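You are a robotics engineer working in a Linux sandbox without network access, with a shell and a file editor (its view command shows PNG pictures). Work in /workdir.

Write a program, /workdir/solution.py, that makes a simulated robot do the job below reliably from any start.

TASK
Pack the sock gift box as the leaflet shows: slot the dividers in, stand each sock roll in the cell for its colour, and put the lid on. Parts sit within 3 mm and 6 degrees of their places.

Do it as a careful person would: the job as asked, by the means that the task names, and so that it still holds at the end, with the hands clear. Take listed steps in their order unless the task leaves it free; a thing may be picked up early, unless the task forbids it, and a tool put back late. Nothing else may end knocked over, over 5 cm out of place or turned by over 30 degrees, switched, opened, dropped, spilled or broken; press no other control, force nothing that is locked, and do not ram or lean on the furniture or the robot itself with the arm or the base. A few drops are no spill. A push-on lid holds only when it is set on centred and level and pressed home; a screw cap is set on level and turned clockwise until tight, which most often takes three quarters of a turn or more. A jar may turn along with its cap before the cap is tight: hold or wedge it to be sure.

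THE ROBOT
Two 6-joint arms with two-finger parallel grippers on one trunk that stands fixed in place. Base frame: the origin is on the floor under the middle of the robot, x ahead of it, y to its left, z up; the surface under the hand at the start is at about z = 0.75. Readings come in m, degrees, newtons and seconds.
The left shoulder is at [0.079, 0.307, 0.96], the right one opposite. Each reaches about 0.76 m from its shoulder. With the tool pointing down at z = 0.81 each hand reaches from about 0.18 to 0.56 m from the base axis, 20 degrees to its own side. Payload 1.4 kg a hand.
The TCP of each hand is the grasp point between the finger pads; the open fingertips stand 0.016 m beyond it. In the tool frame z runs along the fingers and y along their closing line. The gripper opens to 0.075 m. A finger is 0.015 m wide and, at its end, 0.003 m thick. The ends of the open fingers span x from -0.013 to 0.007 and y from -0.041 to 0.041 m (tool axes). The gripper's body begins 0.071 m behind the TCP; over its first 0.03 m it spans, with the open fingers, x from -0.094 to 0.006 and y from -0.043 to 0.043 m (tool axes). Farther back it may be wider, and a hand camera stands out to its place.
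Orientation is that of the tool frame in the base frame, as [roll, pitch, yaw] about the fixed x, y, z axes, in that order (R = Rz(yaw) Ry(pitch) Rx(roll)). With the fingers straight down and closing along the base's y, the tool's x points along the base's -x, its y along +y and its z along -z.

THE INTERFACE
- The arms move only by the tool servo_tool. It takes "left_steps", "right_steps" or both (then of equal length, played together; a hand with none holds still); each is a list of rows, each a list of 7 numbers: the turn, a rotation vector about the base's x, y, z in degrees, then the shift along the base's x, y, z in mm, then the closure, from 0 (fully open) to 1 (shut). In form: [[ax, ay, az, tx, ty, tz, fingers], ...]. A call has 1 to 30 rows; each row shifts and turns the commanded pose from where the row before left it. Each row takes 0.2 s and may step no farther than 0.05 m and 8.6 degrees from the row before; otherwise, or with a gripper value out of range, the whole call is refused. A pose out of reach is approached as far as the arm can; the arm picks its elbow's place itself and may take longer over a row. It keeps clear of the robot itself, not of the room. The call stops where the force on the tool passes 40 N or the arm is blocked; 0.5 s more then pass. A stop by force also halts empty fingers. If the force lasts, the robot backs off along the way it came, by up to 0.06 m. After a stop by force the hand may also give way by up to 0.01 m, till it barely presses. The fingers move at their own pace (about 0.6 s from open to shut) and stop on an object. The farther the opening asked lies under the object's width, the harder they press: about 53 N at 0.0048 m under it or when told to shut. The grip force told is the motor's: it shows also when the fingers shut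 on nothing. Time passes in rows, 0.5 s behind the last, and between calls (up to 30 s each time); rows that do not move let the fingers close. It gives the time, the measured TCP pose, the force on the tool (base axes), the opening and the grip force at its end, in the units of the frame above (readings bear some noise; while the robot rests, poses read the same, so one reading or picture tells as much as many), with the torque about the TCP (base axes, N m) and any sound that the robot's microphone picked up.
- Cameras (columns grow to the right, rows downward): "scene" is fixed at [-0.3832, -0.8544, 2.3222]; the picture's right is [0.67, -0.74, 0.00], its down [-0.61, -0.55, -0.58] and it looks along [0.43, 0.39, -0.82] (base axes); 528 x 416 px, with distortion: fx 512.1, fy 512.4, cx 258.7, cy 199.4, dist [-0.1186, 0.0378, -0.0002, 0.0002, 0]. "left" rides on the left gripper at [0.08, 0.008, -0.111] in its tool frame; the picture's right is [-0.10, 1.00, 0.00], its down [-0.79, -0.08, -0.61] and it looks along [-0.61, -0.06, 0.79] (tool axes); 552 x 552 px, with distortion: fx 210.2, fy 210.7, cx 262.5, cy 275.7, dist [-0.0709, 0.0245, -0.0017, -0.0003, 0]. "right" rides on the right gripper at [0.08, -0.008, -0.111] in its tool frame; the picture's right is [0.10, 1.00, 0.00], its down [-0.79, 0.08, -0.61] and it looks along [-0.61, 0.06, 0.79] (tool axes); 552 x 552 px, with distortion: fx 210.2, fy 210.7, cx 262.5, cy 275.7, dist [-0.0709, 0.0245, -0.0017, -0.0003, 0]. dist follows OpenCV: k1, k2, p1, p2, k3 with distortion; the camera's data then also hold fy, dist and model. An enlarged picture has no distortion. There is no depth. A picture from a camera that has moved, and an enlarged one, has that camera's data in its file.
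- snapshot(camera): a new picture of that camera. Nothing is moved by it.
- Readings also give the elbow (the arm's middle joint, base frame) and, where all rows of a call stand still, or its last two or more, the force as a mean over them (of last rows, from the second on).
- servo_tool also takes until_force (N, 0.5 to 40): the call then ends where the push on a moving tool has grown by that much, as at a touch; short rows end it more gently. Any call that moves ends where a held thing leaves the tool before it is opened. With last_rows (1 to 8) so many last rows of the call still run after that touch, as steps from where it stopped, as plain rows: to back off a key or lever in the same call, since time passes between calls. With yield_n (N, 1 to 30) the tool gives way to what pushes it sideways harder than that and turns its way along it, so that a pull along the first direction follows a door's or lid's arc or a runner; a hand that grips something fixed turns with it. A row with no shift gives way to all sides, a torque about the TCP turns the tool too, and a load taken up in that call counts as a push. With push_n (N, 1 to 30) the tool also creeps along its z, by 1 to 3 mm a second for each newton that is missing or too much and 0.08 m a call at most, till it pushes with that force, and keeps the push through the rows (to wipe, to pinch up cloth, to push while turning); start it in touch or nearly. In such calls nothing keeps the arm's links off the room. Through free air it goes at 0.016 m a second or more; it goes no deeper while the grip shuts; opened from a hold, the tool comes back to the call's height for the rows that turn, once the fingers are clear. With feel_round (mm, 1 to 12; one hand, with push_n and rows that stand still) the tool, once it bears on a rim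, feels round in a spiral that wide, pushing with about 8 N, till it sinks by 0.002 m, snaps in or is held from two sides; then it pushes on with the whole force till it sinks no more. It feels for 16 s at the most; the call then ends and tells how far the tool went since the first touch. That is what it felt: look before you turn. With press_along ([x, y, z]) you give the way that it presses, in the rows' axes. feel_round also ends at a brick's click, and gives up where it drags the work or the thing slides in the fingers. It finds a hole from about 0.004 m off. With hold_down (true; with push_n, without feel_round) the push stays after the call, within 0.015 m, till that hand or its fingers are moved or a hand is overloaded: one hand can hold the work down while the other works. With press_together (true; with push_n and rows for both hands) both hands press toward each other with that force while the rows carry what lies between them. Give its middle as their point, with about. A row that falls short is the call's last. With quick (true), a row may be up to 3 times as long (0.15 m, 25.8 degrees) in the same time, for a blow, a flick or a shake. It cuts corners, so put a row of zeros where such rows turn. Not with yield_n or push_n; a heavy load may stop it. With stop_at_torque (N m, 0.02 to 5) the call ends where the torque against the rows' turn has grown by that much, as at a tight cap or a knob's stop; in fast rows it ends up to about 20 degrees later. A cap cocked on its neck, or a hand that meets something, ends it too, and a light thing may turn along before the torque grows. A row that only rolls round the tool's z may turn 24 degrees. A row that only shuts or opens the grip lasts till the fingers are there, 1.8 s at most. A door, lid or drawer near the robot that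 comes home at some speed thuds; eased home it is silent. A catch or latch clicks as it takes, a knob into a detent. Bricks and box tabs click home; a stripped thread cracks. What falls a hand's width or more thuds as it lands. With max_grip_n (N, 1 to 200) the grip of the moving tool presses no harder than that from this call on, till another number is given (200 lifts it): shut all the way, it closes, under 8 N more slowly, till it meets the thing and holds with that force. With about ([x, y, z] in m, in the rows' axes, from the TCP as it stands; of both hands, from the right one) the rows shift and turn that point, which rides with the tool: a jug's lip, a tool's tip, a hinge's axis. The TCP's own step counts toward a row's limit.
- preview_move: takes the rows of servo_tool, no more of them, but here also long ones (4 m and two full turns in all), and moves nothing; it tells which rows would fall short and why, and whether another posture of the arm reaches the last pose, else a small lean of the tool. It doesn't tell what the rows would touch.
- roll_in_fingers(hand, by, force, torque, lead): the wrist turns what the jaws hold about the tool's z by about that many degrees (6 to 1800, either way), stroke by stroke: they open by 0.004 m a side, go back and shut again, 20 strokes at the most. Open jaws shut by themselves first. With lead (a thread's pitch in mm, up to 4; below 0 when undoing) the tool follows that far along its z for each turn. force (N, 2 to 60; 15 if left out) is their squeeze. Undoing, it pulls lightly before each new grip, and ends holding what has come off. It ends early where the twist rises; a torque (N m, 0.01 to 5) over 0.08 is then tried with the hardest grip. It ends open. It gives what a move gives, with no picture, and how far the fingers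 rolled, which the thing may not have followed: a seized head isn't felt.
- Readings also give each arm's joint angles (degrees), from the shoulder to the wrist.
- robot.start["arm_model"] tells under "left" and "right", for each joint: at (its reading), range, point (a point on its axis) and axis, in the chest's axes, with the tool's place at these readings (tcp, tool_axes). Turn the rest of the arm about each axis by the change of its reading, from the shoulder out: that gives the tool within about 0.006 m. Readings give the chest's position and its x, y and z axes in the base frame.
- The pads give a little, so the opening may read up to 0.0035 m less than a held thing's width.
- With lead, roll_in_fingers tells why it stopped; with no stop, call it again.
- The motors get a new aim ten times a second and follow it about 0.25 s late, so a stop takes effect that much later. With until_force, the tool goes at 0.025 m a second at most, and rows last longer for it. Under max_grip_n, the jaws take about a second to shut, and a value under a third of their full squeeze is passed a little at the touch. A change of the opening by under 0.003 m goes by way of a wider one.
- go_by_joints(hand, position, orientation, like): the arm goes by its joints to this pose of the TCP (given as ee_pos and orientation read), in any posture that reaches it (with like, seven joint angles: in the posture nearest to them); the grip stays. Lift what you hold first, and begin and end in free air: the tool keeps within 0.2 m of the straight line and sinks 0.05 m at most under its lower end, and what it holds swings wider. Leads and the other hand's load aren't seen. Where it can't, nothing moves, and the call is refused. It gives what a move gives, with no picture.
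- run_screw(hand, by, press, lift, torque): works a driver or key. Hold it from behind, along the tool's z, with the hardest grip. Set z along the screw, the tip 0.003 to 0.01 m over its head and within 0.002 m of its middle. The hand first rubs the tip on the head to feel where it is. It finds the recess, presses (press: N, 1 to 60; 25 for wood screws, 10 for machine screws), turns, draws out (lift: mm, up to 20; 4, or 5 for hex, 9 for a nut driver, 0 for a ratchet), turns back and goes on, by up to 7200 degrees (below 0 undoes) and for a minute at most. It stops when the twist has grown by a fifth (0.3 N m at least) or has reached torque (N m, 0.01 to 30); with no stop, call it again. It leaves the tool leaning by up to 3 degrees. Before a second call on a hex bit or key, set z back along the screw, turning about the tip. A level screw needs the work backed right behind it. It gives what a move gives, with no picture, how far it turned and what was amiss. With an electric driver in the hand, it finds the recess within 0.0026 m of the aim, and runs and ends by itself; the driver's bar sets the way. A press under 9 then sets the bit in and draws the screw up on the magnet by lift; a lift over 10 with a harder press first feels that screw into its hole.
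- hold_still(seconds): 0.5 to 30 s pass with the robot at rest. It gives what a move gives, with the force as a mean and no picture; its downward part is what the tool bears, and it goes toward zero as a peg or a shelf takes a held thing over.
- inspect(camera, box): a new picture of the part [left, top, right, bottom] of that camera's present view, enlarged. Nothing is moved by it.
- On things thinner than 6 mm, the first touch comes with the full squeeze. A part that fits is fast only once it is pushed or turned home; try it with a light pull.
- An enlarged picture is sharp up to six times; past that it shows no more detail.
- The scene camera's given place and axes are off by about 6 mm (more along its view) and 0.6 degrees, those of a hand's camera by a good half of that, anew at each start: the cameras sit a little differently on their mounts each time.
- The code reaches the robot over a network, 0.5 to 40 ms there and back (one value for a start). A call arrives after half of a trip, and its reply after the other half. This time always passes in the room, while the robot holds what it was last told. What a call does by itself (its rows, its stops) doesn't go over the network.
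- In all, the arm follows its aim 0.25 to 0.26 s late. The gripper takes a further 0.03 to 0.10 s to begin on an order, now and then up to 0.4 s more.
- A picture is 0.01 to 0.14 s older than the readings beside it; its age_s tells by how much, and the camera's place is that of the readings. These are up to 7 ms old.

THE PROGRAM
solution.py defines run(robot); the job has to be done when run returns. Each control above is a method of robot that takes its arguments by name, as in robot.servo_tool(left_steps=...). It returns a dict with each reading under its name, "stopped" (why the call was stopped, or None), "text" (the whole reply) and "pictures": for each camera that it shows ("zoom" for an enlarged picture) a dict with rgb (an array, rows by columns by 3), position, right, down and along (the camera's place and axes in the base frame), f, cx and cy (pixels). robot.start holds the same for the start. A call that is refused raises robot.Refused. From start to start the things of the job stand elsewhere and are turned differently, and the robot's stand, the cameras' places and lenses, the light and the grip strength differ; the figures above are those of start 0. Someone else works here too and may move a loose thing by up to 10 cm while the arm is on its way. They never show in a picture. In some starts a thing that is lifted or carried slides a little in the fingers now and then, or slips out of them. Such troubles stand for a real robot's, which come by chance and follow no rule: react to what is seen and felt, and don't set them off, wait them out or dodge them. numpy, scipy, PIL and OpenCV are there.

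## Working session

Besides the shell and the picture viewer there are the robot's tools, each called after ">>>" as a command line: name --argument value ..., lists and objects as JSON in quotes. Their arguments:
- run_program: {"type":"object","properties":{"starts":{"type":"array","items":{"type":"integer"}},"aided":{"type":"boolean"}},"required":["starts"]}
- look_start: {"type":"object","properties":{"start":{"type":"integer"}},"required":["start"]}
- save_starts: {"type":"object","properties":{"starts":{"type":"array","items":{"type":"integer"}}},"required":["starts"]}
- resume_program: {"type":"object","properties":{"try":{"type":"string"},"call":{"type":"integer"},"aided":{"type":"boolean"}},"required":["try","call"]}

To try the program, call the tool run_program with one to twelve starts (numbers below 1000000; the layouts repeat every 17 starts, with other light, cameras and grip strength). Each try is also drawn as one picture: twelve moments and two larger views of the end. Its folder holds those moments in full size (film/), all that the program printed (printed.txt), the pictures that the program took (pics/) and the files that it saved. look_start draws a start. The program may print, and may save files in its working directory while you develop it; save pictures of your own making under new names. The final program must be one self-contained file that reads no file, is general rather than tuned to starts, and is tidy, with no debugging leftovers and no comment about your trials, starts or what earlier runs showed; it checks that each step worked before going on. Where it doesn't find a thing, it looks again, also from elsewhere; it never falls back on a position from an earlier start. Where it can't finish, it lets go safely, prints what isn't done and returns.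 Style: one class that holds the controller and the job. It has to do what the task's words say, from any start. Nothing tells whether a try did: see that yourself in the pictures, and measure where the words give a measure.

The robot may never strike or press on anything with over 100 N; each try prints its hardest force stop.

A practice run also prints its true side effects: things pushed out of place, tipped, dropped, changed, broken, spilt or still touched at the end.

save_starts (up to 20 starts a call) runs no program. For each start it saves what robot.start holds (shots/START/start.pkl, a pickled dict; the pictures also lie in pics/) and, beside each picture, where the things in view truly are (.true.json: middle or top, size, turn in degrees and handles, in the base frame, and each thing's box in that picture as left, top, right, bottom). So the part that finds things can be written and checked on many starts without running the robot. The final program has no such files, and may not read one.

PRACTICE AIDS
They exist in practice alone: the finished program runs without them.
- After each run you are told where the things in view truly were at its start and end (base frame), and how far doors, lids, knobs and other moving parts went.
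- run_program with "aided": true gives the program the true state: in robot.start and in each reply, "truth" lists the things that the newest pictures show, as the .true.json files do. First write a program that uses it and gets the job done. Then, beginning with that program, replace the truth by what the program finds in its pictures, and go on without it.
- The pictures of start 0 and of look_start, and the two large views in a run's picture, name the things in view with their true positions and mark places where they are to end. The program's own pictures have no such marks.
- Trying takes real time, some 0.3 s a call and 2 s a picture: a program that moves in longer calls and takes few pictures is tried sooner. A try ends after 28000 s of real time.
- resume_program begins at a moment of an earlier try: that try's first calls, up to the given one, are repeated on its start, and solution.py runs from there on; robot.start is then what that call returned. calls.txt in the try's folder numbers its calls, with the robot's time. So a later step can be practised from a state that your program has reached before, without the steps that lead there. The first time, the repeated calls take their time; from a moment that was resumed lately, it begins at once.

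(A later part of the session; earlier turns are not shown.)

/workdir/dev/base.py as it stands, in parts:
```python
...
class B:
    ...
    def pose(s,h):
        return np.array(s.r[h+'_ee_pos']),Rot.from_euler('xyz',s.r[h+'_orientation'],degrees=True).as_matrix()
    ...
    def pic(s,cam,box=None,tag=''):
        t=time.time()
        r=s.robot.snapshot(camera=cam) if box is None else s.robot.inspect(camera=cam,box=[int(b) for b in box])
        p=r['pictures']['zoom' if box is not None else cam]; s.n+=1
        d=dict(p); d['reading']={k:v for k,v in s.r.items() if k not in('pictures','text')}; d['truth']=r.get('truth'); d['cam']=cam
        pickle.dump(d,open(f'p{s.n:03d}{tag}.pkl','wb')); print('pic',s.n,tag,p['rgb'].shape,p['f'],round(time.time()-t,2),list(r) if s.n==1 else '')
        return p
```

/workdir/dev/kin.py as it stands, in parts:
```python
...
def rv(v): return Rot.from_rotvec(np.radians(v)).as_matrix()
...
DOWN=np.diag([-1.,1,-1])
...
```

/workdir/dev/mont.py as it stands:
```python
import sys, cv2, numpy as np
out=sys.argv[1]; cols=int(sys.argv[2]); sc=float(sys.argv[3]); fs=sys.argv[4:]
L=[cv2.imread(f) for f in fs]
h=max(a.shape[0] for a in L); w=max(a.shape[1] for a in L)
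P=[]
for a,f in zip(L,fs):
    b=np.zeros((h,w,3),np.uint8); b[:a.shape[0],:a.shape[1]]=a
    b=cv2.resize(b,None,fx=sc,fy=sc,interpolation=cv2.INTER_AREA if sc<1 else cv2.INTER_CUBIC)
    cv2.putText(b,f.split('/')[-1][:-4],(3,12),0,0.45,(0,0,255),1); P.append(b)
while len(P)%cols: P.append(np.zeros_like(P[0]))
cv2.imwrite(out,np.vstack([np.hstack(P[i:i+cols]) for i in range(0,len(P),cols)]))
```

View /workdir/dev/a.png

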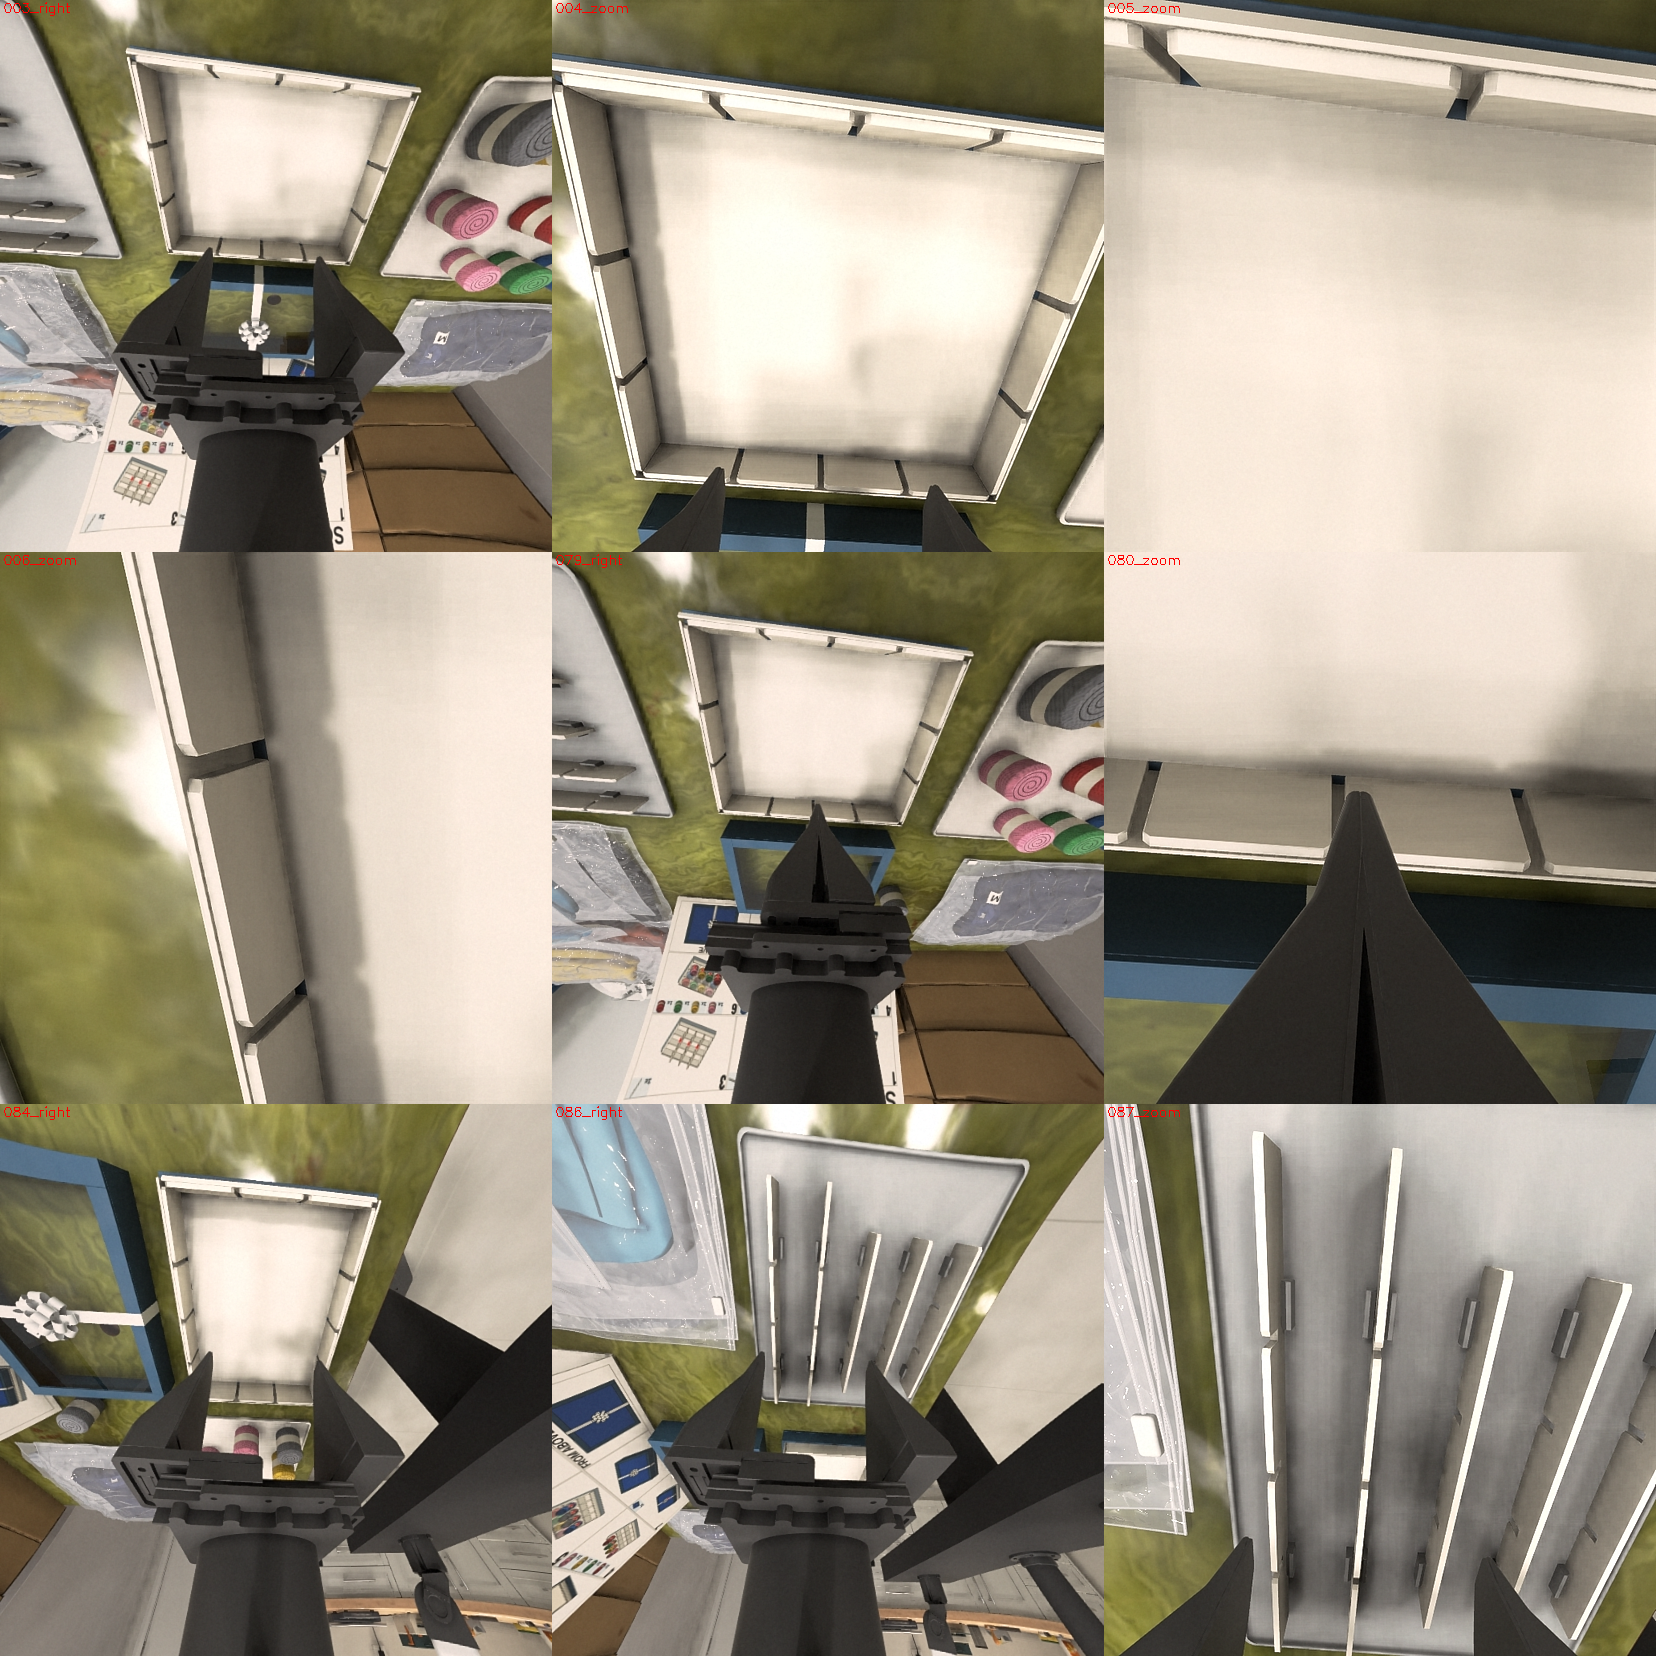

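View /workdir/dev/b.png

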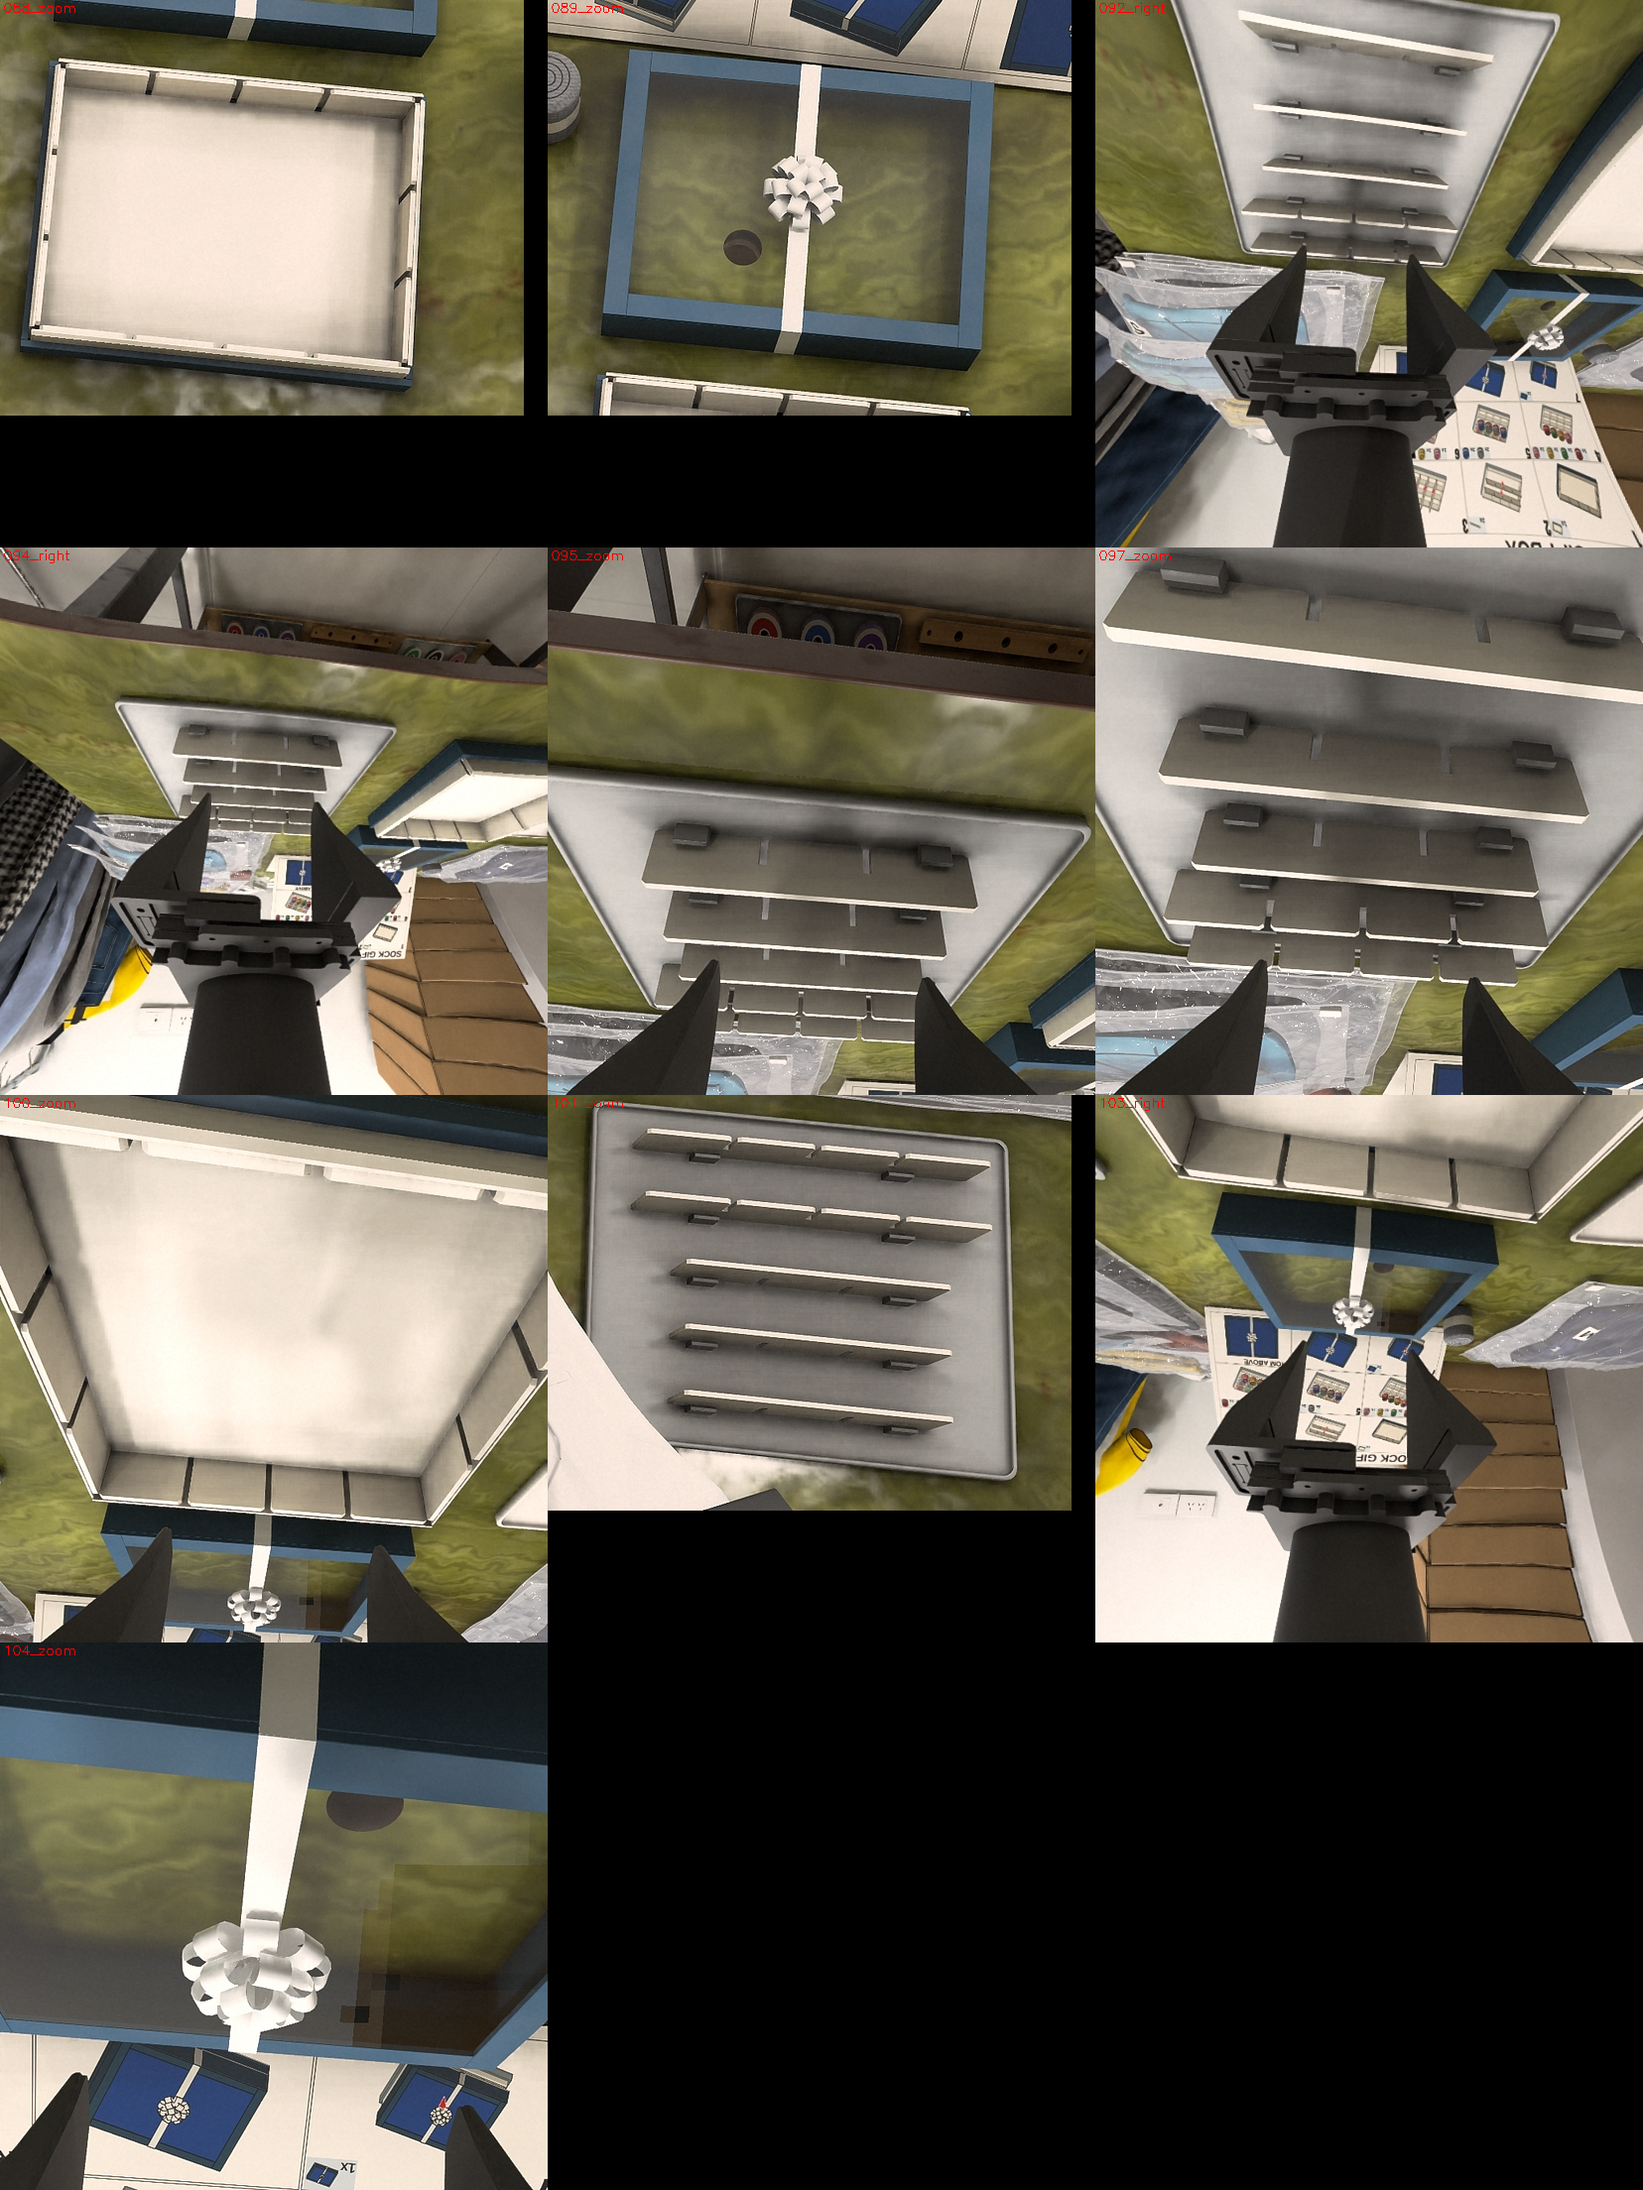

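```bash
cd /workdir
cat > dev/geo.py <<'E'
import pickle,cv2,numpy as np
from kin import *
from scipy.optimize import least_squares
np.set_printoptions(precision=3,suppress=True,linewidth=160)
D='../runs/004_start8/'
pics={k:pickle.load(open(D+f'p{k:03d}.pkl','rb')) for k in (1,2,3,4,5,6,7,10,16,18,12,13)}
def proj(p,Pc):
    x=Pc[:,0]/Pc[:,2]; y=Pc[:,1]/Pc[:,2]
    if 'dist' in p:
        k1,k2,p1,p2,k3=p['dist']; r=x*x+y*y; a=1+k1*r+k2*r*r
        x,y=x*a+2*p1*x*y+p2*(r+2*x*x),y*a+p1*(r+2*y*y)+2*p2*x*y
    return np.c_[p['f']*x+p['cx'],p.get('fy',p['f'])*y+p['cy']]
# rectify around rim
for k,pts in {1:[(126,48),(420,89),(352,264),(166,252)],10:[(412,378),(28,340),(59,59),(428,95)]}.items():
    p=pics[k]
    P=np.array([[-1,-1,0],[-1,1,0],[1,1,0],[1,-1,0]])*[82.5,108,0]+[0,0,42.]
    K=np.array([[p['f'],0,p['cx']],[0,p.get('fy',p['f']),p['cy']],[0,0,1]])
    ok,r,t=cv2.solvePnP(P,np.array(pts,float),K,p.get('dist'))
    R=cv2.Rodrigues(r)[0]; print(k,(-R.T@t).ravel()+[440,-150,750],p['position']*1000, np.degrees(Rot.from_matrix(R.T@np.array([p['right'],p['down'],p['along']])).as_rotvec()), proj(p,P@R.T+t.T)-pts)
def crop(k,x0,y0,w,s):
    a=cv2.resize(pics[k]['rgb'][y0:y0+w,x0:x0+w,::-1],None,fx=s,fy=s,interpolation=cv2.INTER_CUBIC); return a
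cv2.imwrite('a.png',np.hstack([crop(3,300,30,110,4),crop(4,160,150,110,4),crop(16,60,340,110,4)]))
E
cd dev; python3 geo.py
```

```text
1 [ 390.226 -165.18   998.971] [ 388.  -159.   992.7] [ 0.982  0.943 -0.37 ] [[ 0.45  -0.527]
 [-0.097 -0.975]
 [-2.315  1.205]
 [ 1.572  1.239]]
10 [ 217.387  -55.693 1902.807] [ 158.   -45.  1882.1] [0.98  3.124 0.463] [[-0.355  0.416]
 [ 1.091 -0.892]
 [-1.502  0.357]
 [ 0.741  0.129]]
```

View /workdir/dev/a.png

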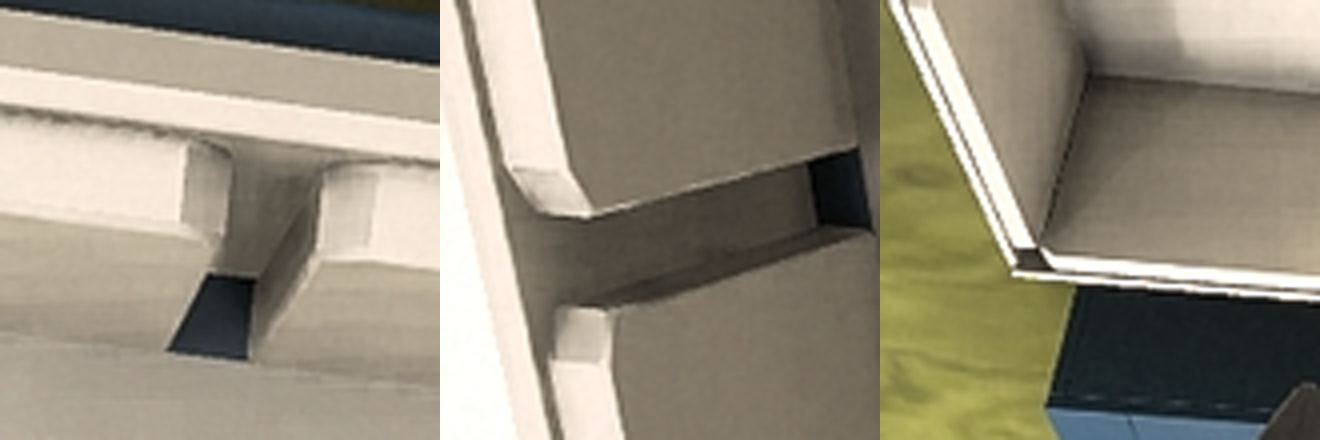

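```bash
cd /workdir; cat >> dev/base.py <<'E'
    def cam(s,c):
        p=s.robot.start['pictures'][c]; R=np.array([p['right'],p['down'],p['along']]).T; t=np.array(p['position'])
        if c!='scene':
            st=s.robot.start; p0=np.array(st[c+'_ee_pos']); R0=Rot.from_euler('xyz',st[c+'_orientation'],degrees=True).as_matrix()
            a,Q=s.pose(c); t=a+Q@R0.T@(t-p0); R=Q@R0.T@R
        return p,R,t
    def zoom(s,c,lo,hi,tag,m=22):
        p,R,t=s.cam(c)
        P=np.array([[x,y,z] for x in(lo[0],hi[0]) for y in(lo[1],hi[1]) for z in(lo[2],hi[2])])
        Pc=(P-t)@R; Pc[:,2]=np.maximum(Pc[:,2],0.02); xy=np.clip(Pc[:,:2]/Pc[:,2:],-1.5,1.5); r=(xy**2).sum(1,keepdims=True)
        uv=xy*(1+p['dist'][0]*r+p['dist'][1]*r*r)*p['f']+[p['cx'],p['cy']]
        H,W=p['rgb'].shape[:2]
        box=np.clip(np.r_[uv.min(0)-m,uv.max(0)+m],0,[W,H,W,H])
        try: return s.pic(c,box,tag)
        except s.robot.Refused as e: print('refused',e)
E
cat > solution.py <<'E'
import sys; sys.path.insert(0,'/workdir/dev')
from base import *
def ori(h,p,yaw,tilt):
    az=np.arctan2(p[1]-(0.3 if h=='left' else -0.3),p[0]-0.06)
    return rv(tilt*np.array([np.sin(az),-np.cos(az),0]))@rv([0,0,np.degrees(az) if yaw is None else yaw])@DOWN
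def run(robot):
    b=B(robot); h='right'
    bx,by,_=[t for t in robot.start['truth'] if t['name']=='gift box'][0]['centre']
    o=np.array([bx,by,0.75])
    def go(h,d,yaw,tilt): b.go(h,o+d,ori(h,o+d,yaw,tilt))
    box=lambda h:b.zoom(h,o+[-.087,-.112,.02],o+[.087,.112,.042],'box')
    b.go('left',[0.25,0.5,0.97],DOWN); b.go('right',[0.25,-0.5,0.97],DOWN)
    b.pic('scene',tag='scene')
    b.zoom('scene',o+[.29,-.2,.0],o+[.4,.15,.22],'leaflet',2)
    b.zoom('scene',o+[-.13,.1,.0],o+[.3,.6,.05],'rolls',2)
    go(h,[0,0,.15],0,0); box(h)
    for g in (0.45,1,0):
        b.go(h,g=g,hold=3); b.pic(h,[180,200,350,370],'fing')
    for d,yaw,t in [([0,0,.09],0,0),([0,.05,.09],0,10),([0,-.05,.09],0,10),([0,0,.09],0,25),([0,0,.1],45,10),([0,0,.1],90,0),([.025,0,.09],90,0),([-.025,0,.09],90,0),([0,0,.1],90,0)]:
        go(h,d,yaw,t); box(h)
    go(h,[.02,-.315,.14],90,0); b.pic(h,[90,10,440,360],'rack')
    go(h,[.01,-.315,.08],90,0); b.pic(h,[90,10,440,360],'rack')
    go(h,[.1,0,.15],None,30); b.pic(h,[70,0,460,390],'lid')
    go(h,[.16,0,.13],None,45); b.pic(h,[70,0,460,390],'lid')
    b.go('right',[0.25,-0.5,0.97],DOWN)
    h='left'
    go(h,[-.02,.35,.2],0,0); b.pic(h,None,'rolls')
    for g in (0.45,1,0):
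        b.go(h,g=g,hold=3); b.pic(h,[180,200,350,370],'fing')
    go(h,[0,.2,.13],None,10); b.pic(h,None,'rolls')
    go(h,[.12,.18,.13],None,40); b.pic(h,None,'rolls')
    go(h,[0,.05,.12],None,35); box(h)
    go(h,[0,0,.1],None,45); box(h)
    print('\n'*1500)
E
```

```text
(no output)
```

>>> run_program --starts '[0,3,5,7,13,14]' --aided true

```text
start 0: the program ran to its end; ended at 52 s after 56 calls; force stops 0; side effects: none; picture: runs/005_start0/film.png
truly, at the start (base frame, m): gift box middle [0.39, -0.2, 0.771], turned -90.0 degrees; long divider middle [0.44, -0.515, 0.772], turned -90.0 degrees; long divider middle [0.48, -0.515, 0.772], turned -90.0 degrees; short divider middle [0.32, -0.515, 0.772], turned -90.0 degrees; short divider middle [0.36, -0.515, 0.772], turned -90.0 degrees; short divider middle [0.4, -0.515, 0.772], turned -90.0 degrees; pink sock roll middle [0.421, 0.015, 0.78], turned -78.0 degrees; yellow sock roll middle [0.368, 0.284, 0.776], turned -113.0 degrees; green sock roll middle [0.462, 0.163, 0.78], turned -4.0 degrees; red sock roll middle [0.288, 0.322, 0.776], turned 135.0 degrees; blue sock roll middle [0.341, 0.144, 0.78], turned -80.0 degrees; grey sock roll middle [0.326, 0.067, 0.78], turned -171.0 degrees; grey sock roll middle [0.28, 0.005, 0.776], turned -35.0 degrees; blue sock roll middle [0.636, -0.021, 0.776], turned 119.0 degrees; red sock roll middle [0.451, 0.346, 0.776], turned -157.0 degrees; green sock roll middle [0.407, 0.082, 0.78], turned -105.0 degrees
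truly, at the end (base frame, m): gift box middle [0.327, -0.234, 0.771], turned -89.0 degrees; long divider middle [0.44, -0.515, 0.772], turned -90.0 degrees; long divider middle [0.48, -0.515, 0.772], turned -90.0 degrees; short divider middle [0.32, -0.515, 0.772], turned -90.0 degrees; short divider middle [0.36, -0.515, 0.772], turned -90.0 degrees; short divider middle [0.4, -0.515, 0.772], turned -90.0 degrees; pink sock roll middle [0.421, 0.015, 0.78], turned -78.0 degrees; yellow sock roll middle [0.368, 0.284, 0.776], turned -113.0 degrees; green sock roll middle [0.462, 0.163, 0.78], turned -4.0 degrees; red sock roll middle [0.288, 0.322, 0.776], turned 135.0 degrees; blue sock roll middle [0.341, 0.144, 0.78], turned -80.0 degrees; grey sock roll middle [0.326, 0.067, 0.78], turned -171.0 degrees; grey sock roll middle [0.28, 0.005, 0.776], turned -35.0 degrees; blue sock roll middle [0.636, -0.021, 0.776], turned 119.0 degrees; green sock roll middle [0.407, 0.082, 0.78], turned -105.0 degrees; yellow sock roll middle [0.379, 0.215, 0.78], turned -68.0 degrees
 0.1] F [-0.3, 0.4, -0.7] op 0.041 None [] t 42.1 1.19
pic 22 fing (552, 552, 3) 665.6 0.86 
left cmd [0.37 0.15 0.95] err [ 0.4 -0.8 -1.9] [-0.1 -0.3  0.1] F [-0.5, -0.9, 0.2] op 0.0 None [] t 43.6 1.17
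pic 23 fing (552, 552, 3) 665.6 0.81 
left cmd [0.37 0.15 0.95] err [ 0.3 -0.6 -2. ] [ 0.  -0.2  0.2] F [0.2, -0.6, -0.1] op 0.0748 None [] t 45.4 1.35
pic 24 fing (552, 552, 3) 665.6 0.8 
left cmd [0.39 0.   0.88] err [1.2 1.5 2. ] [ 0.1 -0.1  0.6] F [-3.4, 2.8, -1.1] op 0.0748 None [] t 47.4 1.86
pic 25 rolls (552, 552, 3) 210.2 1.51 
left cmd [ 0.51 -0.02  0.88] err [ 0.3 -0.3  1.5] [ 0.2 -0.1  0. ] F [1.4, -0.1, 0.0] op 0.0748 None [] t 49.1 1.32
pic 26 rolls (552, 552, 3) 210.2 0.99 
left cmd [ 0.39 -0.15  0.87] err [ 1.  -2.3  3.7] [-0.4 -0.4  0.1] F [-2.4, 4.9, -0.2] op 0.0748 None [] t 51.0 1.44
pic 27 box (552, 552, 3) 336.3 0.76 
left cmd [ 0.39 -0.2   0.85] err [0.4 1.3 4.9] [0.1 0.1 0.4] F [-1.2, 2.6, 1.3] op 0.0748 None [] t 52.2 0.79
pic 28 box (552, 552, 3) 200.7 0.88

start 3: the program ran to its end; ended at 51 s after 56 calls; force stops 0; side effects: none; picture: runs/005_start3/film.png
truly, at the start (base frame, m): gift box middle [0.49, -0.05, 0.771], turned -90.0 degrees; long divider middle [0.54, -0.365, 0.772], turned -90.0 degrees; long divider middle [0.58, -0.365, 0.772], turned -90.0 degrees; short divider middle [0.42, -0.365, 0.772], turned -90.0 degrees; short divider middle [0.46, -0.365, 0.772], turned -90.0 degrees; short divider middle [0.5, -0.365, 0.772], turned -90.0 degrees; pink sock roll middle [0.521, 0.165, 0.78], turned -78.0 degrees; yellow sock roll middle [0.438, 0.217, 0.78], turned -41.0 degrees; green sock roll middle [0.567, 0.291, 0.78], turned 19.0 degrees; red sock roll middle [0.424, 0.436, 0.776], turned -72.0 degrees; blue sock roll middle [0.493, 0.298, 0.78], turned 70.0 degrees; grey sock roll middle [0.591, 0.18, 0.78], turned 107.0 degrees; grey sock roll middle [0.376, 0.121, 0.776], turned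 105.0 degrees; blue sock roll middle [0.548, 0.38, 0.78], turned -179.0 degrees; red sock roll middle [0.417, 0.318, 0.78], turned 174.0 degrees; green sock roll middle [0.472, 0.375, 0.781], turned 94.0 degrees
truly, at the end (base frame, m): gift box middle [0.49, -0.05, 0.771], turned -90.0 degrees; long divider middle [0.54, -0.365, 0.772], turned -90.0 degrees; long divider middle [0.58, -0.365, 0.772], turned -90.0 degrees; short divider middle [0.42, -0.365, 0.772], turned -90.0 degrees; short divider middle [0.46, -0.365, 0.772], turned -90.0 degrees; short divider middle [0.5, -0.365, 0.772], turned -90.0 degrees; pink sock roll middle [0.521, 0.165, 0.78], turned -78.0 degrees; yellow sock roll middle [0.438, 0.217, 0.78], turned -41.0 degrees; green sock roll middle [0.567, 0.291, 0.78], turned 19.0 degrees; blue sock roll middle [0.493, 0.298, 0.78], turned 70.0 degrees; grey sock roll middle [0.591, 0.18, 0.78], turned 107.0 degrees; grey sock roll middle [0.376, 0.121, 0.776], turned 105.0 degrees; blue sock roll middle [0.548, 0.38, 0.78], turned -179.0 degrees; green sock roll middle [0.472, 0.375, 0.781], turned 94.0 degrees; yellow sock roll middle [0.518, 0.485, 0.776], turned -175.0 degrees; pink sock roll middle [0.705, 0.125, 0.776], turned -56.0 degrees
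6] [-0.1  0.  -0. ] F [-2.5, -0.4, 0.1] op 0.041 None [] t 41.2 1.23
pic 22 fing (552, 552, 3) 665.6 1.0 
left cmd [0.47 0.3  0.95] err [0.5 0.5 2.4] [-0.1 -0.2 -0. ] F [-0.5, -0.3, 0.2] op 0.0 None [] t 42.7 1.28
pic 23 fing (552, 552, 3) 665.6 0.88 
left cmd [0.47 0.3  0.95] err [-0.1  0.1  1.2] [-0.1  0.1  0. ] F [0.9, 0.0, 0.4] op 0.075 None [] t 44.5 1.39
pic 24 fing (552, 552, 3) 665.6 0.82 
left cmd [0.49 0.15 0.88] err [ 2.6 -0.4  0.7] [-0.2 -0.2  0. ] F [1.4, -0.7, 0.8] op 0.075 None [] t 46.4 1.65
pic 25 rolls (552, 552, 3) 210.2 1.75 
left cmd [0.61 0.13 0.88] err [ 0.  -1.5  7.1] [-0.1 -0.1  0. ] F [1.0, 0.9, 0.8] op 0.075 None [] t 48.1 1.44
pic 26 rolls (552, 552, 3) 210.2 2.1 
left cmd [0.49 0.   0.87] err [ 2.2 -1.1 -1. ] [-0.1 -0.1  0. ] F [0.3, -0.9, 0.0] op 0.075 None [] t 50.0 1.72
pic 27 box (552, 552, 3) 317.2 1.3 
left cmd [ 0.49 -0.05  0.85] err [ 1.9 -1.7  4.7] [-0.1 -0.2  0.2] F [1.5, 0.1, 0.6] op 0.075 None [] t 51.1 1.05
pic 28 box (552, 552, 3) 249.4 1.1

start 5: the program ran to its end; ended at 54 s after 56 calls; force stops 0; side effects: none; picture: runs/005_start5/film.png
truly, at the start (base frame, m): gift box middle [0.39, 0.0, 0.771], turned -90.0 degrees; long divider middle [0.44, -0.315, 0.772], turned -90.0 degrees; long divider middle [0.48, -0.315, 0.772], turned -90.0 degrees; short divider middle [0.32, -0.315, 0.772], turned -90.0 degrees; short divider middle [0.36, -0.315, 0.772], turned -90.0 degrees; short divider middle [0.4, -0.315, 0.772], turned -90.0 degrees; pink sock roll middle [0.578, 0.19, 0.776], turned -35.0 degrees; yellow sock roll middle [0.271, 0.289, 0.776], turned -25.0 degrees; green sock roll middle [0.41, 0.536, 0.776], turned -90.0 degrees; red sock roll middle [0.29, 0.486, 0.776],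 turned -90.0 degrees; blue sock roll middle [0.4, 0.349, 0.78], turned 58.0 degrees; grey sock roll middle [0.471, 0.213, 0.78], turned 95.0 degrees; grey sock roll middle [0.319, 0.15, 0.776], turned 83.0 degrees; blue sock roll middle [0.471, 0.417, 0.78], turned 169.0 degrees; red sock roll middle [0.485, 0.49, 0.776], turned -71.0 degrees; green sock roll middle [0.327, 0.387, 0.78], turned 10.0 degrees
truly, at the end (base frame, m): gift box middle [0.39, 0.0, 0.771], turned -90.0 degrees; long divider middle [0.44, -0.315, 0.772], turned -90.0 degrees; long divider middle [0.48, -0.315, 0.772], turned -90.0 degrees; short divider middle [0.32, -0.315, 0.772], turned -90.0 degrees; short divider middle [0.36, -0.315, 0.772], turned -90.0 degrees; short divider middle [0.4, -0.315, 0.772], turned -90.0 degrees; pink sock roll middle [0.578, 0.19, 0.776], turned -35.0 degrees; yellow sock roll middle [0.271, 0.289, 0.776], turned -25.0 degrees; red sock roll middle [0.29, 0.486, 0.776], turned -90.0 degrees; grey sock roll middle [0.471, 0.213, 0.78], turned 95.0 degrees; grey sock roll middle [0.319, 0.15, 0.776], turned 83.0 degrees; blue sock roll middle [0.471, 0.417, 0.78], turned 169.0 degrees; red sock roll middle [0.485, 0.49, 0.776], turned -71.0 degrees; green sock roll middle [0.327, 0.387, 0.78], turned 10.0 degrees; pink sock roll middle [0.471, 0.281, 0.78], turned -43.0 degrees; window lid middle [0.595, 0.0, 0.783], turned -90.0 degrees
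 -0.3 -0. ] F [-0.9, 0.3, -0.3] op 0.041 None [] t 43.2 1.23
pic 22 fing (552, 552, 3) 665.6 0.89 
left cmd [0.37 0.35 0.95] err [-1.5  0.2  0.8] [ 0.1 -0.1  0. ] F [0.2, -0.6, 1.0] op 0.0 None [] t 44.8 1.18
pic 23 fing (552, 552, 3) 665.6 0.85 
left cmd [0.37 0.35 0.95] err [-1.4  0.4  0.8] [ 0.1 -0.1  0.1] F [-0.7, -1.0, -0.7] op 0.0747 None [] t 46.6 1.33
pic 24 fing (552, 552, 3) 665.6 0.89 
left cmd [0.39 0.2  0.88] err [1.8 0.  1.8] [-0.3 -0.2  0. ] F [-0.1, 0.6, 0.7] op 0.0747 None [] t 48.5 1.65
pic 25 rolls (552, 552, 3) 210.2 1.49 
left cmd [0.51 0.18 0.88] err [-0.6 -2.2  4.2] [ 0.2 -0.3 -0.2] F [0.6, -0.1, 0.6] op 0.0747 None [] t 50.3 1.7
pic 26 rolls (552, 552, 3) 210.2 1.44 
left cmd [0.39 0.05 0.87] err [0.  0.5 0. ] [ 0.1 -0.  -0.1] F [0.6, -0.1, -0.7] op 0.0747 None [] t 52.3 1.69
pic 27 box (552, 552, 3) 326.7 0.94 
left cmd [0.39 0.   0.85] err [-1.1 -0.3  3.8] [-0.1 -0.1  0.2] F [1.8, -1.2, -0.1] op 0.0747 None [] t 53.5 1.15
pic 28 box (552, 552, 3) 253.4 1.62

start 7: the program ran to its end; ended at 53 s after 56 calls; force stops 0; side effects: none; picture: runs/005_start7/film.png
truly, at the start (base frame, m): gift box middle [0.34, 0.0, 0.771], turned -90.0 degrees; long divider middle [0.39, -0.315, 0.772], turned -90.0 degrees; long divider middle [0.43, -0.315, 0.772], turned -90.0 degrees; short divider middle [0.27, -0.315, 0.772], turned -90.0 degrees; short divider middle [0.31, -0.315, 0.772], turned -90.0 degrees; short divider middle [0.35, -0.315, 0.772], turned -90.0 degrees; pink sock roll middle [0.61, 0.164, 0.776], turned -169.0 degrees; yellow sock roll middle [0.219, 0.347, 0.778], turned 61.0 degrees; green sock roll middle [0.361, 0.369, 0.78], turned -4.0 degrees; red sock roll middle [0.387, 0.526, 0.776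], turned -139.0 degrees; blue sock roll middle [0.532, 0.154, 0.776], turned 167.0 degrees; grey sock roll middle [0.421, 0.213, 0.78], turned 95.0 degrees; grey sock roll middle [0.279, 0.213, 0.78], turned 132.0 degrees; blue sock roll middle [0.421, 0.417, 0.78], turned 169.0 degrees; red sock roll middle [0.304, 0.349, 0.78], turned 176.0 degrees; green sock roll middle [0.35, 0.281, 0.78], turned -117.0 degrees
truly, at the end (base frame, m): gift box middle [0.34, 0.0, 0.771], turned -90.0 degrees; long divider middle [0.39, -0.315, 0.772], turned -90.0 degrees; long divider middle [0.43, -0.315, 0.772], turned -90.0 degrees; short divider middle [0.27, -0.315, 0.772], turned -90.0 degrees; short divider middle [0.31, -0.315, 0.772], turned -90.0 degrees; short divider middle [0.35, -0.315, 0.772], turned -90.0 degrees; pink sock roll middle [0.61, 0.164, 0.776], turned -169.0 degrees; yellow sock roll middle [0.219, 0.347, 0.778], turned 61.0 degrees; red sock roll middle [0.387, 0.526, 0.776], turned -139.0 degrees; blue sock roll middle [0.532, 0.154, 0.776], turned 167.0 degrees; grey sock roll middle [0.421, 0.213, 0.78], turned 95.0 degrees; grey sock roll middle [0.279, 0.213, 0.78], turned 132.0 degrees; blue sock roll middle [0.421, 0.417, 0.78], turned 169.0 degrees; red sock roll middle [0.304, 0.349, 0.78], turned 176.0 degrees; yellow sock roll middle [0.28, 0.538, 0.776], turned 13.0 degrees; pink sock roll middle [0.282, 0.422, 0.78], turned 120.0 degrees
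2  0.1 -0.2] F [-0.8, 0.2, 0.3] op 0.0409 None [] t 42.5 1.24
pic 22 fing (552, 552, 3) 665.6 0.97 
left cmd [0.32 0.35 0.95] err [-2.4  1.  -0.1] [-0.2  0.1 -0.2] F [-0.3, 0.2, -0.3] op 0.0 None [] t 44.1 1.35
pic 23 fing (552, 552, 3) 665.6 0.88 
left cmd [0.32 0.35 0.95] err [-2.4  0.9 -0.1] [-0.2  0.1 -0.2] F [-0.1, 0.6, 0.3] op 0.0749 None [] t 45.9 1.31
pic 24 fing (552, 552, 3) 665.6 0.92 
left cmd [0.34 0.2  0.88] err [-0.5  1.5  2.8] [-0.3 -0.2  0.1] F [0.1, 0.5, 0.1] op 0.0749 None [] t 47.8 1.74
pic 25 rolls (552, 552, 3) 210.2 1.45 
left cmd [0.46 0.18 0.88] err [-0.5  0.5  3.8] [ 0.1 -0.  -0.3] F [-0.1, -0.6, 0.3] op 0.0749 None [] t 49.5 1.65
pic 26 rolls (552, 552, 3) 210.2 2.57 
left cmd [0.34 0.05 0.87] err [1.1 0.2 0. ] [-0.3 -0.3  0.1] F [1.2, -0.1, 0.5] op 0.0749 None [] t 51.5 1.85
pic 27 box (552, 552, 3) 333.6 1.28 
left cmd [0.34 0.   0.85] err [0.7 0.6 2.9] [-0.2 -0.2  0.3] F [-0.1, -0.2, 0.6] op 0.0749 None [] t 52.7 1.16
pic 28 box (552, 552, 3) 249.4 1.32

start 13: the program ran to its end; ended at 56 s after 56 calls; force stops 0; side effects: none; picture: runs/005_start13/film.png
truly, at the start (base frame, m): gift box middle [0.49, -0.15, 0.771], turned -90.0 degrees; long divider middle [0.54, -0.465, 0.772], turned -90.0 degrees; long divider middle [0.58, -0.465, 0.772], turned -90.0 degrees; short divider middle [0.42, -0.465, 0.772], turned -90.0 degrees; short divider middle [0.46, -0.465, 0.772], turned -90.0 degrees; short divider middle [0.5, -0.465, 0.772], turned -90.0 degrees; pink sock roll middle [0.5, 0.063, 0.78], turned -90.0 degrees; yellow sock roll middle [0.429, 0.131, 0.78], turned -53.0 degrees; green sock roll middle [0.571, 0.199, 0.78], turned -16.0 degrees; red sock roll middle [0.497, 0.251, 0.78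], turned -108.0 degrees; blue sock roll middle [0.379, 0.366, 0.776], turned -115.0 degrees; grey sock roll middle [0.571, 0.063, 0.78], turned 95.0 degrees; grey sock roll middle [0.429, 0.063, 0.78], turned 132.0 degrees; blue sock roll middle [0.571, 0.267, 0.78], turned 169.0 degrees; red sock roll middle [0.429, 0.199, 0.78], turned -154.0 degrees; green sock roll middle [0.741, 0.009, 0.776], turned 110.0 degrees
truly, at the end (base frame, m): gift box middle [0.49, -0.15, 0.771], turned -90.0 degrees; long divider middle [0.54, -0.465, 0.772], turned -90.0 degrees; long divider middle [0.58, -0.465, 0.772], turned -90.0 degrees; short divider middle [0.42, -0.465, 0.772], turned -90.0 degrees; short divider middle [0.46, -0.465, 0.772], turned -90.0 degrees; short divider middle [0.5, -0.465, 0.772], turned -90.0 degrees; pink sock roll middle [0.5, 0.063, 0.78], turned -90.0 degrees; yellow sock roll middle [0.429, 0.131, 0.78], turned -53.0 degrees; green sock roll middle [0.571, 0.199, 0.78], turned -16.0 degrees; red sock roll middle [0.497, 0.251, 0.78], turned -108.0 degrees; grey sock roll middle [0.571, 0.063, 0.78], turned 95.0 degrees; grey sock roll middle [0.429, 0.063, 0.78], turned 132.0 degrees; blue sock roll middle [0.571, 0.267, 0.78], turned 169.0 degrees; red sock roll middle [0.429, 0.199, 0.78], turned -154.0 degrees; green sock roll middle [0.741, 0.009, 0.776], turned 110.0 degrees; yellow sock roll middle [0.593, 0.371, 0.776], turned 171.0 degrees
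 ] F [-0.3, 0.1, 0.6] op 0.041 None [] t 45.3 1.24
pic 22 fing (552, 552, 3) 665.6 1.04 
left cmd [0.47 0.2  0.95] err [ 8.5 -1.8 -0.3] [-0.8 -2.9 -0. ] F [-2.2, 0.9, -0.9] op 0.0 None [] t 47.0 1.09
pic 23 fing (552, 552, 3) 665.6 0.89 
left cmd [0.47 0.2  0.95] err [ 7.6 -1.6 -1.6] [-0.8 -2.6  0.1] F [-0.9, 0.4, -0.9] op 0.0749 None [] t 48.8 1.27
pic 24 fing (552, 552, 3) 665.6 0.93 
left cmd [0.49 0.05 0.88] err [-2.2  2.2  2.2] [-0.1  0.   0.7] F [-2.2, 0.5, -1.9] op 0.0749 None [] t 50.7 1.62
pic 25 rolls (552, 552, 3) 210.2 2.0 
left cmd [0.61 0.03 0.88] err [-1.5 -1.4  1.7] [ 0.3  0.3 -0.1] F [0.0, 0.3, -1.1] op 0.0749 None [] t 52.4 1.55
pic 26 rolls (552, 552, 3) 210.2 1.54 
left cmd [ 0.49 -0.1   0.87] err [ 0.7 -1.4  1.8] [-0.2 -0.2  0.2] F [-0.7, -0.6, 0.8] op 0.0749 None [] t 54.4 1.98
pic 27 box (552, 552, 3) 334.4 1.74 
left cmd [ 0.49 -0.15  0.85] err [ 2.3 -0.8  5.8] [-0.1 -0.1  0.5] F [0.4, 1.9, 0.3] op 0.0749 None [] t 55.5 1.04
pic 28 box (552, 552, 3) 247.8 1.0

start 14: the program ran to its end; ended at 52 s after 56 calls; force stops 0; side effects: none; picture: runs/005_start14/film.png
truly, at the start (base frame, m): gift box middle [0.34, 0.0, 0.771], turned -90.0 degrees; long divider middle [0.39, -0.315, 0.772], turned -90.0 degrees; long divider middle [0.43, -0.315, 0.772], turned -90.0 degrees; short divider middle [0.27, -0.315, 0.772], turned -90.0 degrees; short divider middle [0.31, -0.315, 0.772], turned -90.0 degrees; short divider middle [0.35, -0.315, 0.772], turned -90.0 degrees; pink sock roll middle [0.35, 0.213, 0.78], turned -90.0 degrees; yellow sock roll middle [0.279, 0.281, 0.78], turned -53.0 degrees; green sock roll middle [0.282, 0.425, 0.78], turned 180.0 degrees; red sock roll middle [0.281, 0.355, 0.78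], turned -100.0 degrees; blue sock roll middle [0.35, 0.349, 0.78], turned 58.0 degrees; grey sock roll middle [0.578, 0.171, 0.776], turned -47.0 degrees; grey sock roll middle [0.279, 0.213, 0.78], turned 132.0 degrees; blue sock roll middle [0.373, 0.415, 0.78], turned 178.0 degrees; red sock roll middle [0.392, 0.558, 0.776], turned -92.0 degrees; green sock roll middle [0.35, 0.281, 0.78], turned -117.0 degrees
truly, at the end (base frame, m): gift box middle [0.34, 0.0, 0.771], turned -90.0 degrees; long divider middle [0.39, -0.315, 0.772], turned -90.0 degrees; long divider middle [0.43, -0.315, 0.772], turned -90.0 degrees; short divider middle [0.27, -0.315, 0.772], turned -90.0 degrees; short divider middle [0.31, -0.315, 0.772], turned -90.0 degrees; short divider middle [0.35, -0.315, 0.772], turned -90.0 degrees; pink sock roll middle [0.35, 0.213, 0.78], turned -90.0 degrees; yellow sock roll middle [0.279, 0.281, 0.78], turned -53.0 degrees; green sock roll middle [0.282, 0.425, 0.78], turned 180.0 degrees; red sock roll middle [0.281, 0.355, 0.78], turned -100.0 degrees; blue sock roll middle [0.35, 0.349, 0.78], turned 58.0 degrees; grey sock roll middle [0.578, 0.171, 0.776], turned -47.0 degrees; grey sock roll middle [0.279, 0.213, 0.78], turned 132.0 degrees; blue sock roll middle [0.373, 0.415, 0.78], turned 178.0 degrees; red sock roll middle [0.392, 0.558, 0.776], turned -92.0 degrees; green sock roll middle [0.35, 0.281, 0.78], turned -117.0 degrees
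] [-0.3 -0.   0. ] F [-0.5, -0.5, 0.1] op 0.041 None [] t 42.0 1.15
pic 22 fing (552, 552, 3) 665.6 0.86 
left cmd [0.32 0.35 0.95] err [0.6 1.6 0.5] [-0.1  0.1 -0.1] F [-0.3, -0.6, -0.6] op 0.0 None [] t 43.5 1.28
pic 23 fing (552, 552, 3) 665.6 0.81 
left cmd [0.32 0.35 0.95] err [0.6 1.8 0.5] [-0.2  0.1  0. ] F [-0.8, 0.5, 0.0] op 0.075 None [] t 45.2 1.34
pic 24 fing (552, 552, 3) 665.6 0.86 
left cmd [0.34 0.2  0.88] err [-0.1  0.4  1.6] [-0.6 -0.1 -0.1] F [0.2, 1.1, 0.9] op 0.075 None [] t 47.2 1.64
pic 25 rolls (552, 552, 3) 210.2 1.28 
left cmd [0.46 0.18 0.88] err [ 0.5 -1.2  2.5] [ 0.  -0.2 -0.1] F [-0.7, -0.1, 1.0] op 0.075 None [] t 48.9 1.4
pic 26 rolls (552, 552, 3) 210.2 1.53 
left cmd [0.34 0.05 0.87] err [ 0.  -1.7  0.9] [-0.3 -0.2 -0.1] F [1.8, -1.7, -0.1] op 0.075 None [] t 50.9 1.62
pic 27 box (552, 552, 3) 331.4 0.86 
left cmd [0.34 0.   0.85] err [ 0.7 -0.9  2.4] [-0.1  0.1  0.1] F [0.7, -0.2, 0.0] op 0.075 None [] t 52.0 0.8
pic 28 box (552, 552, 3) 246.7 0.76
```

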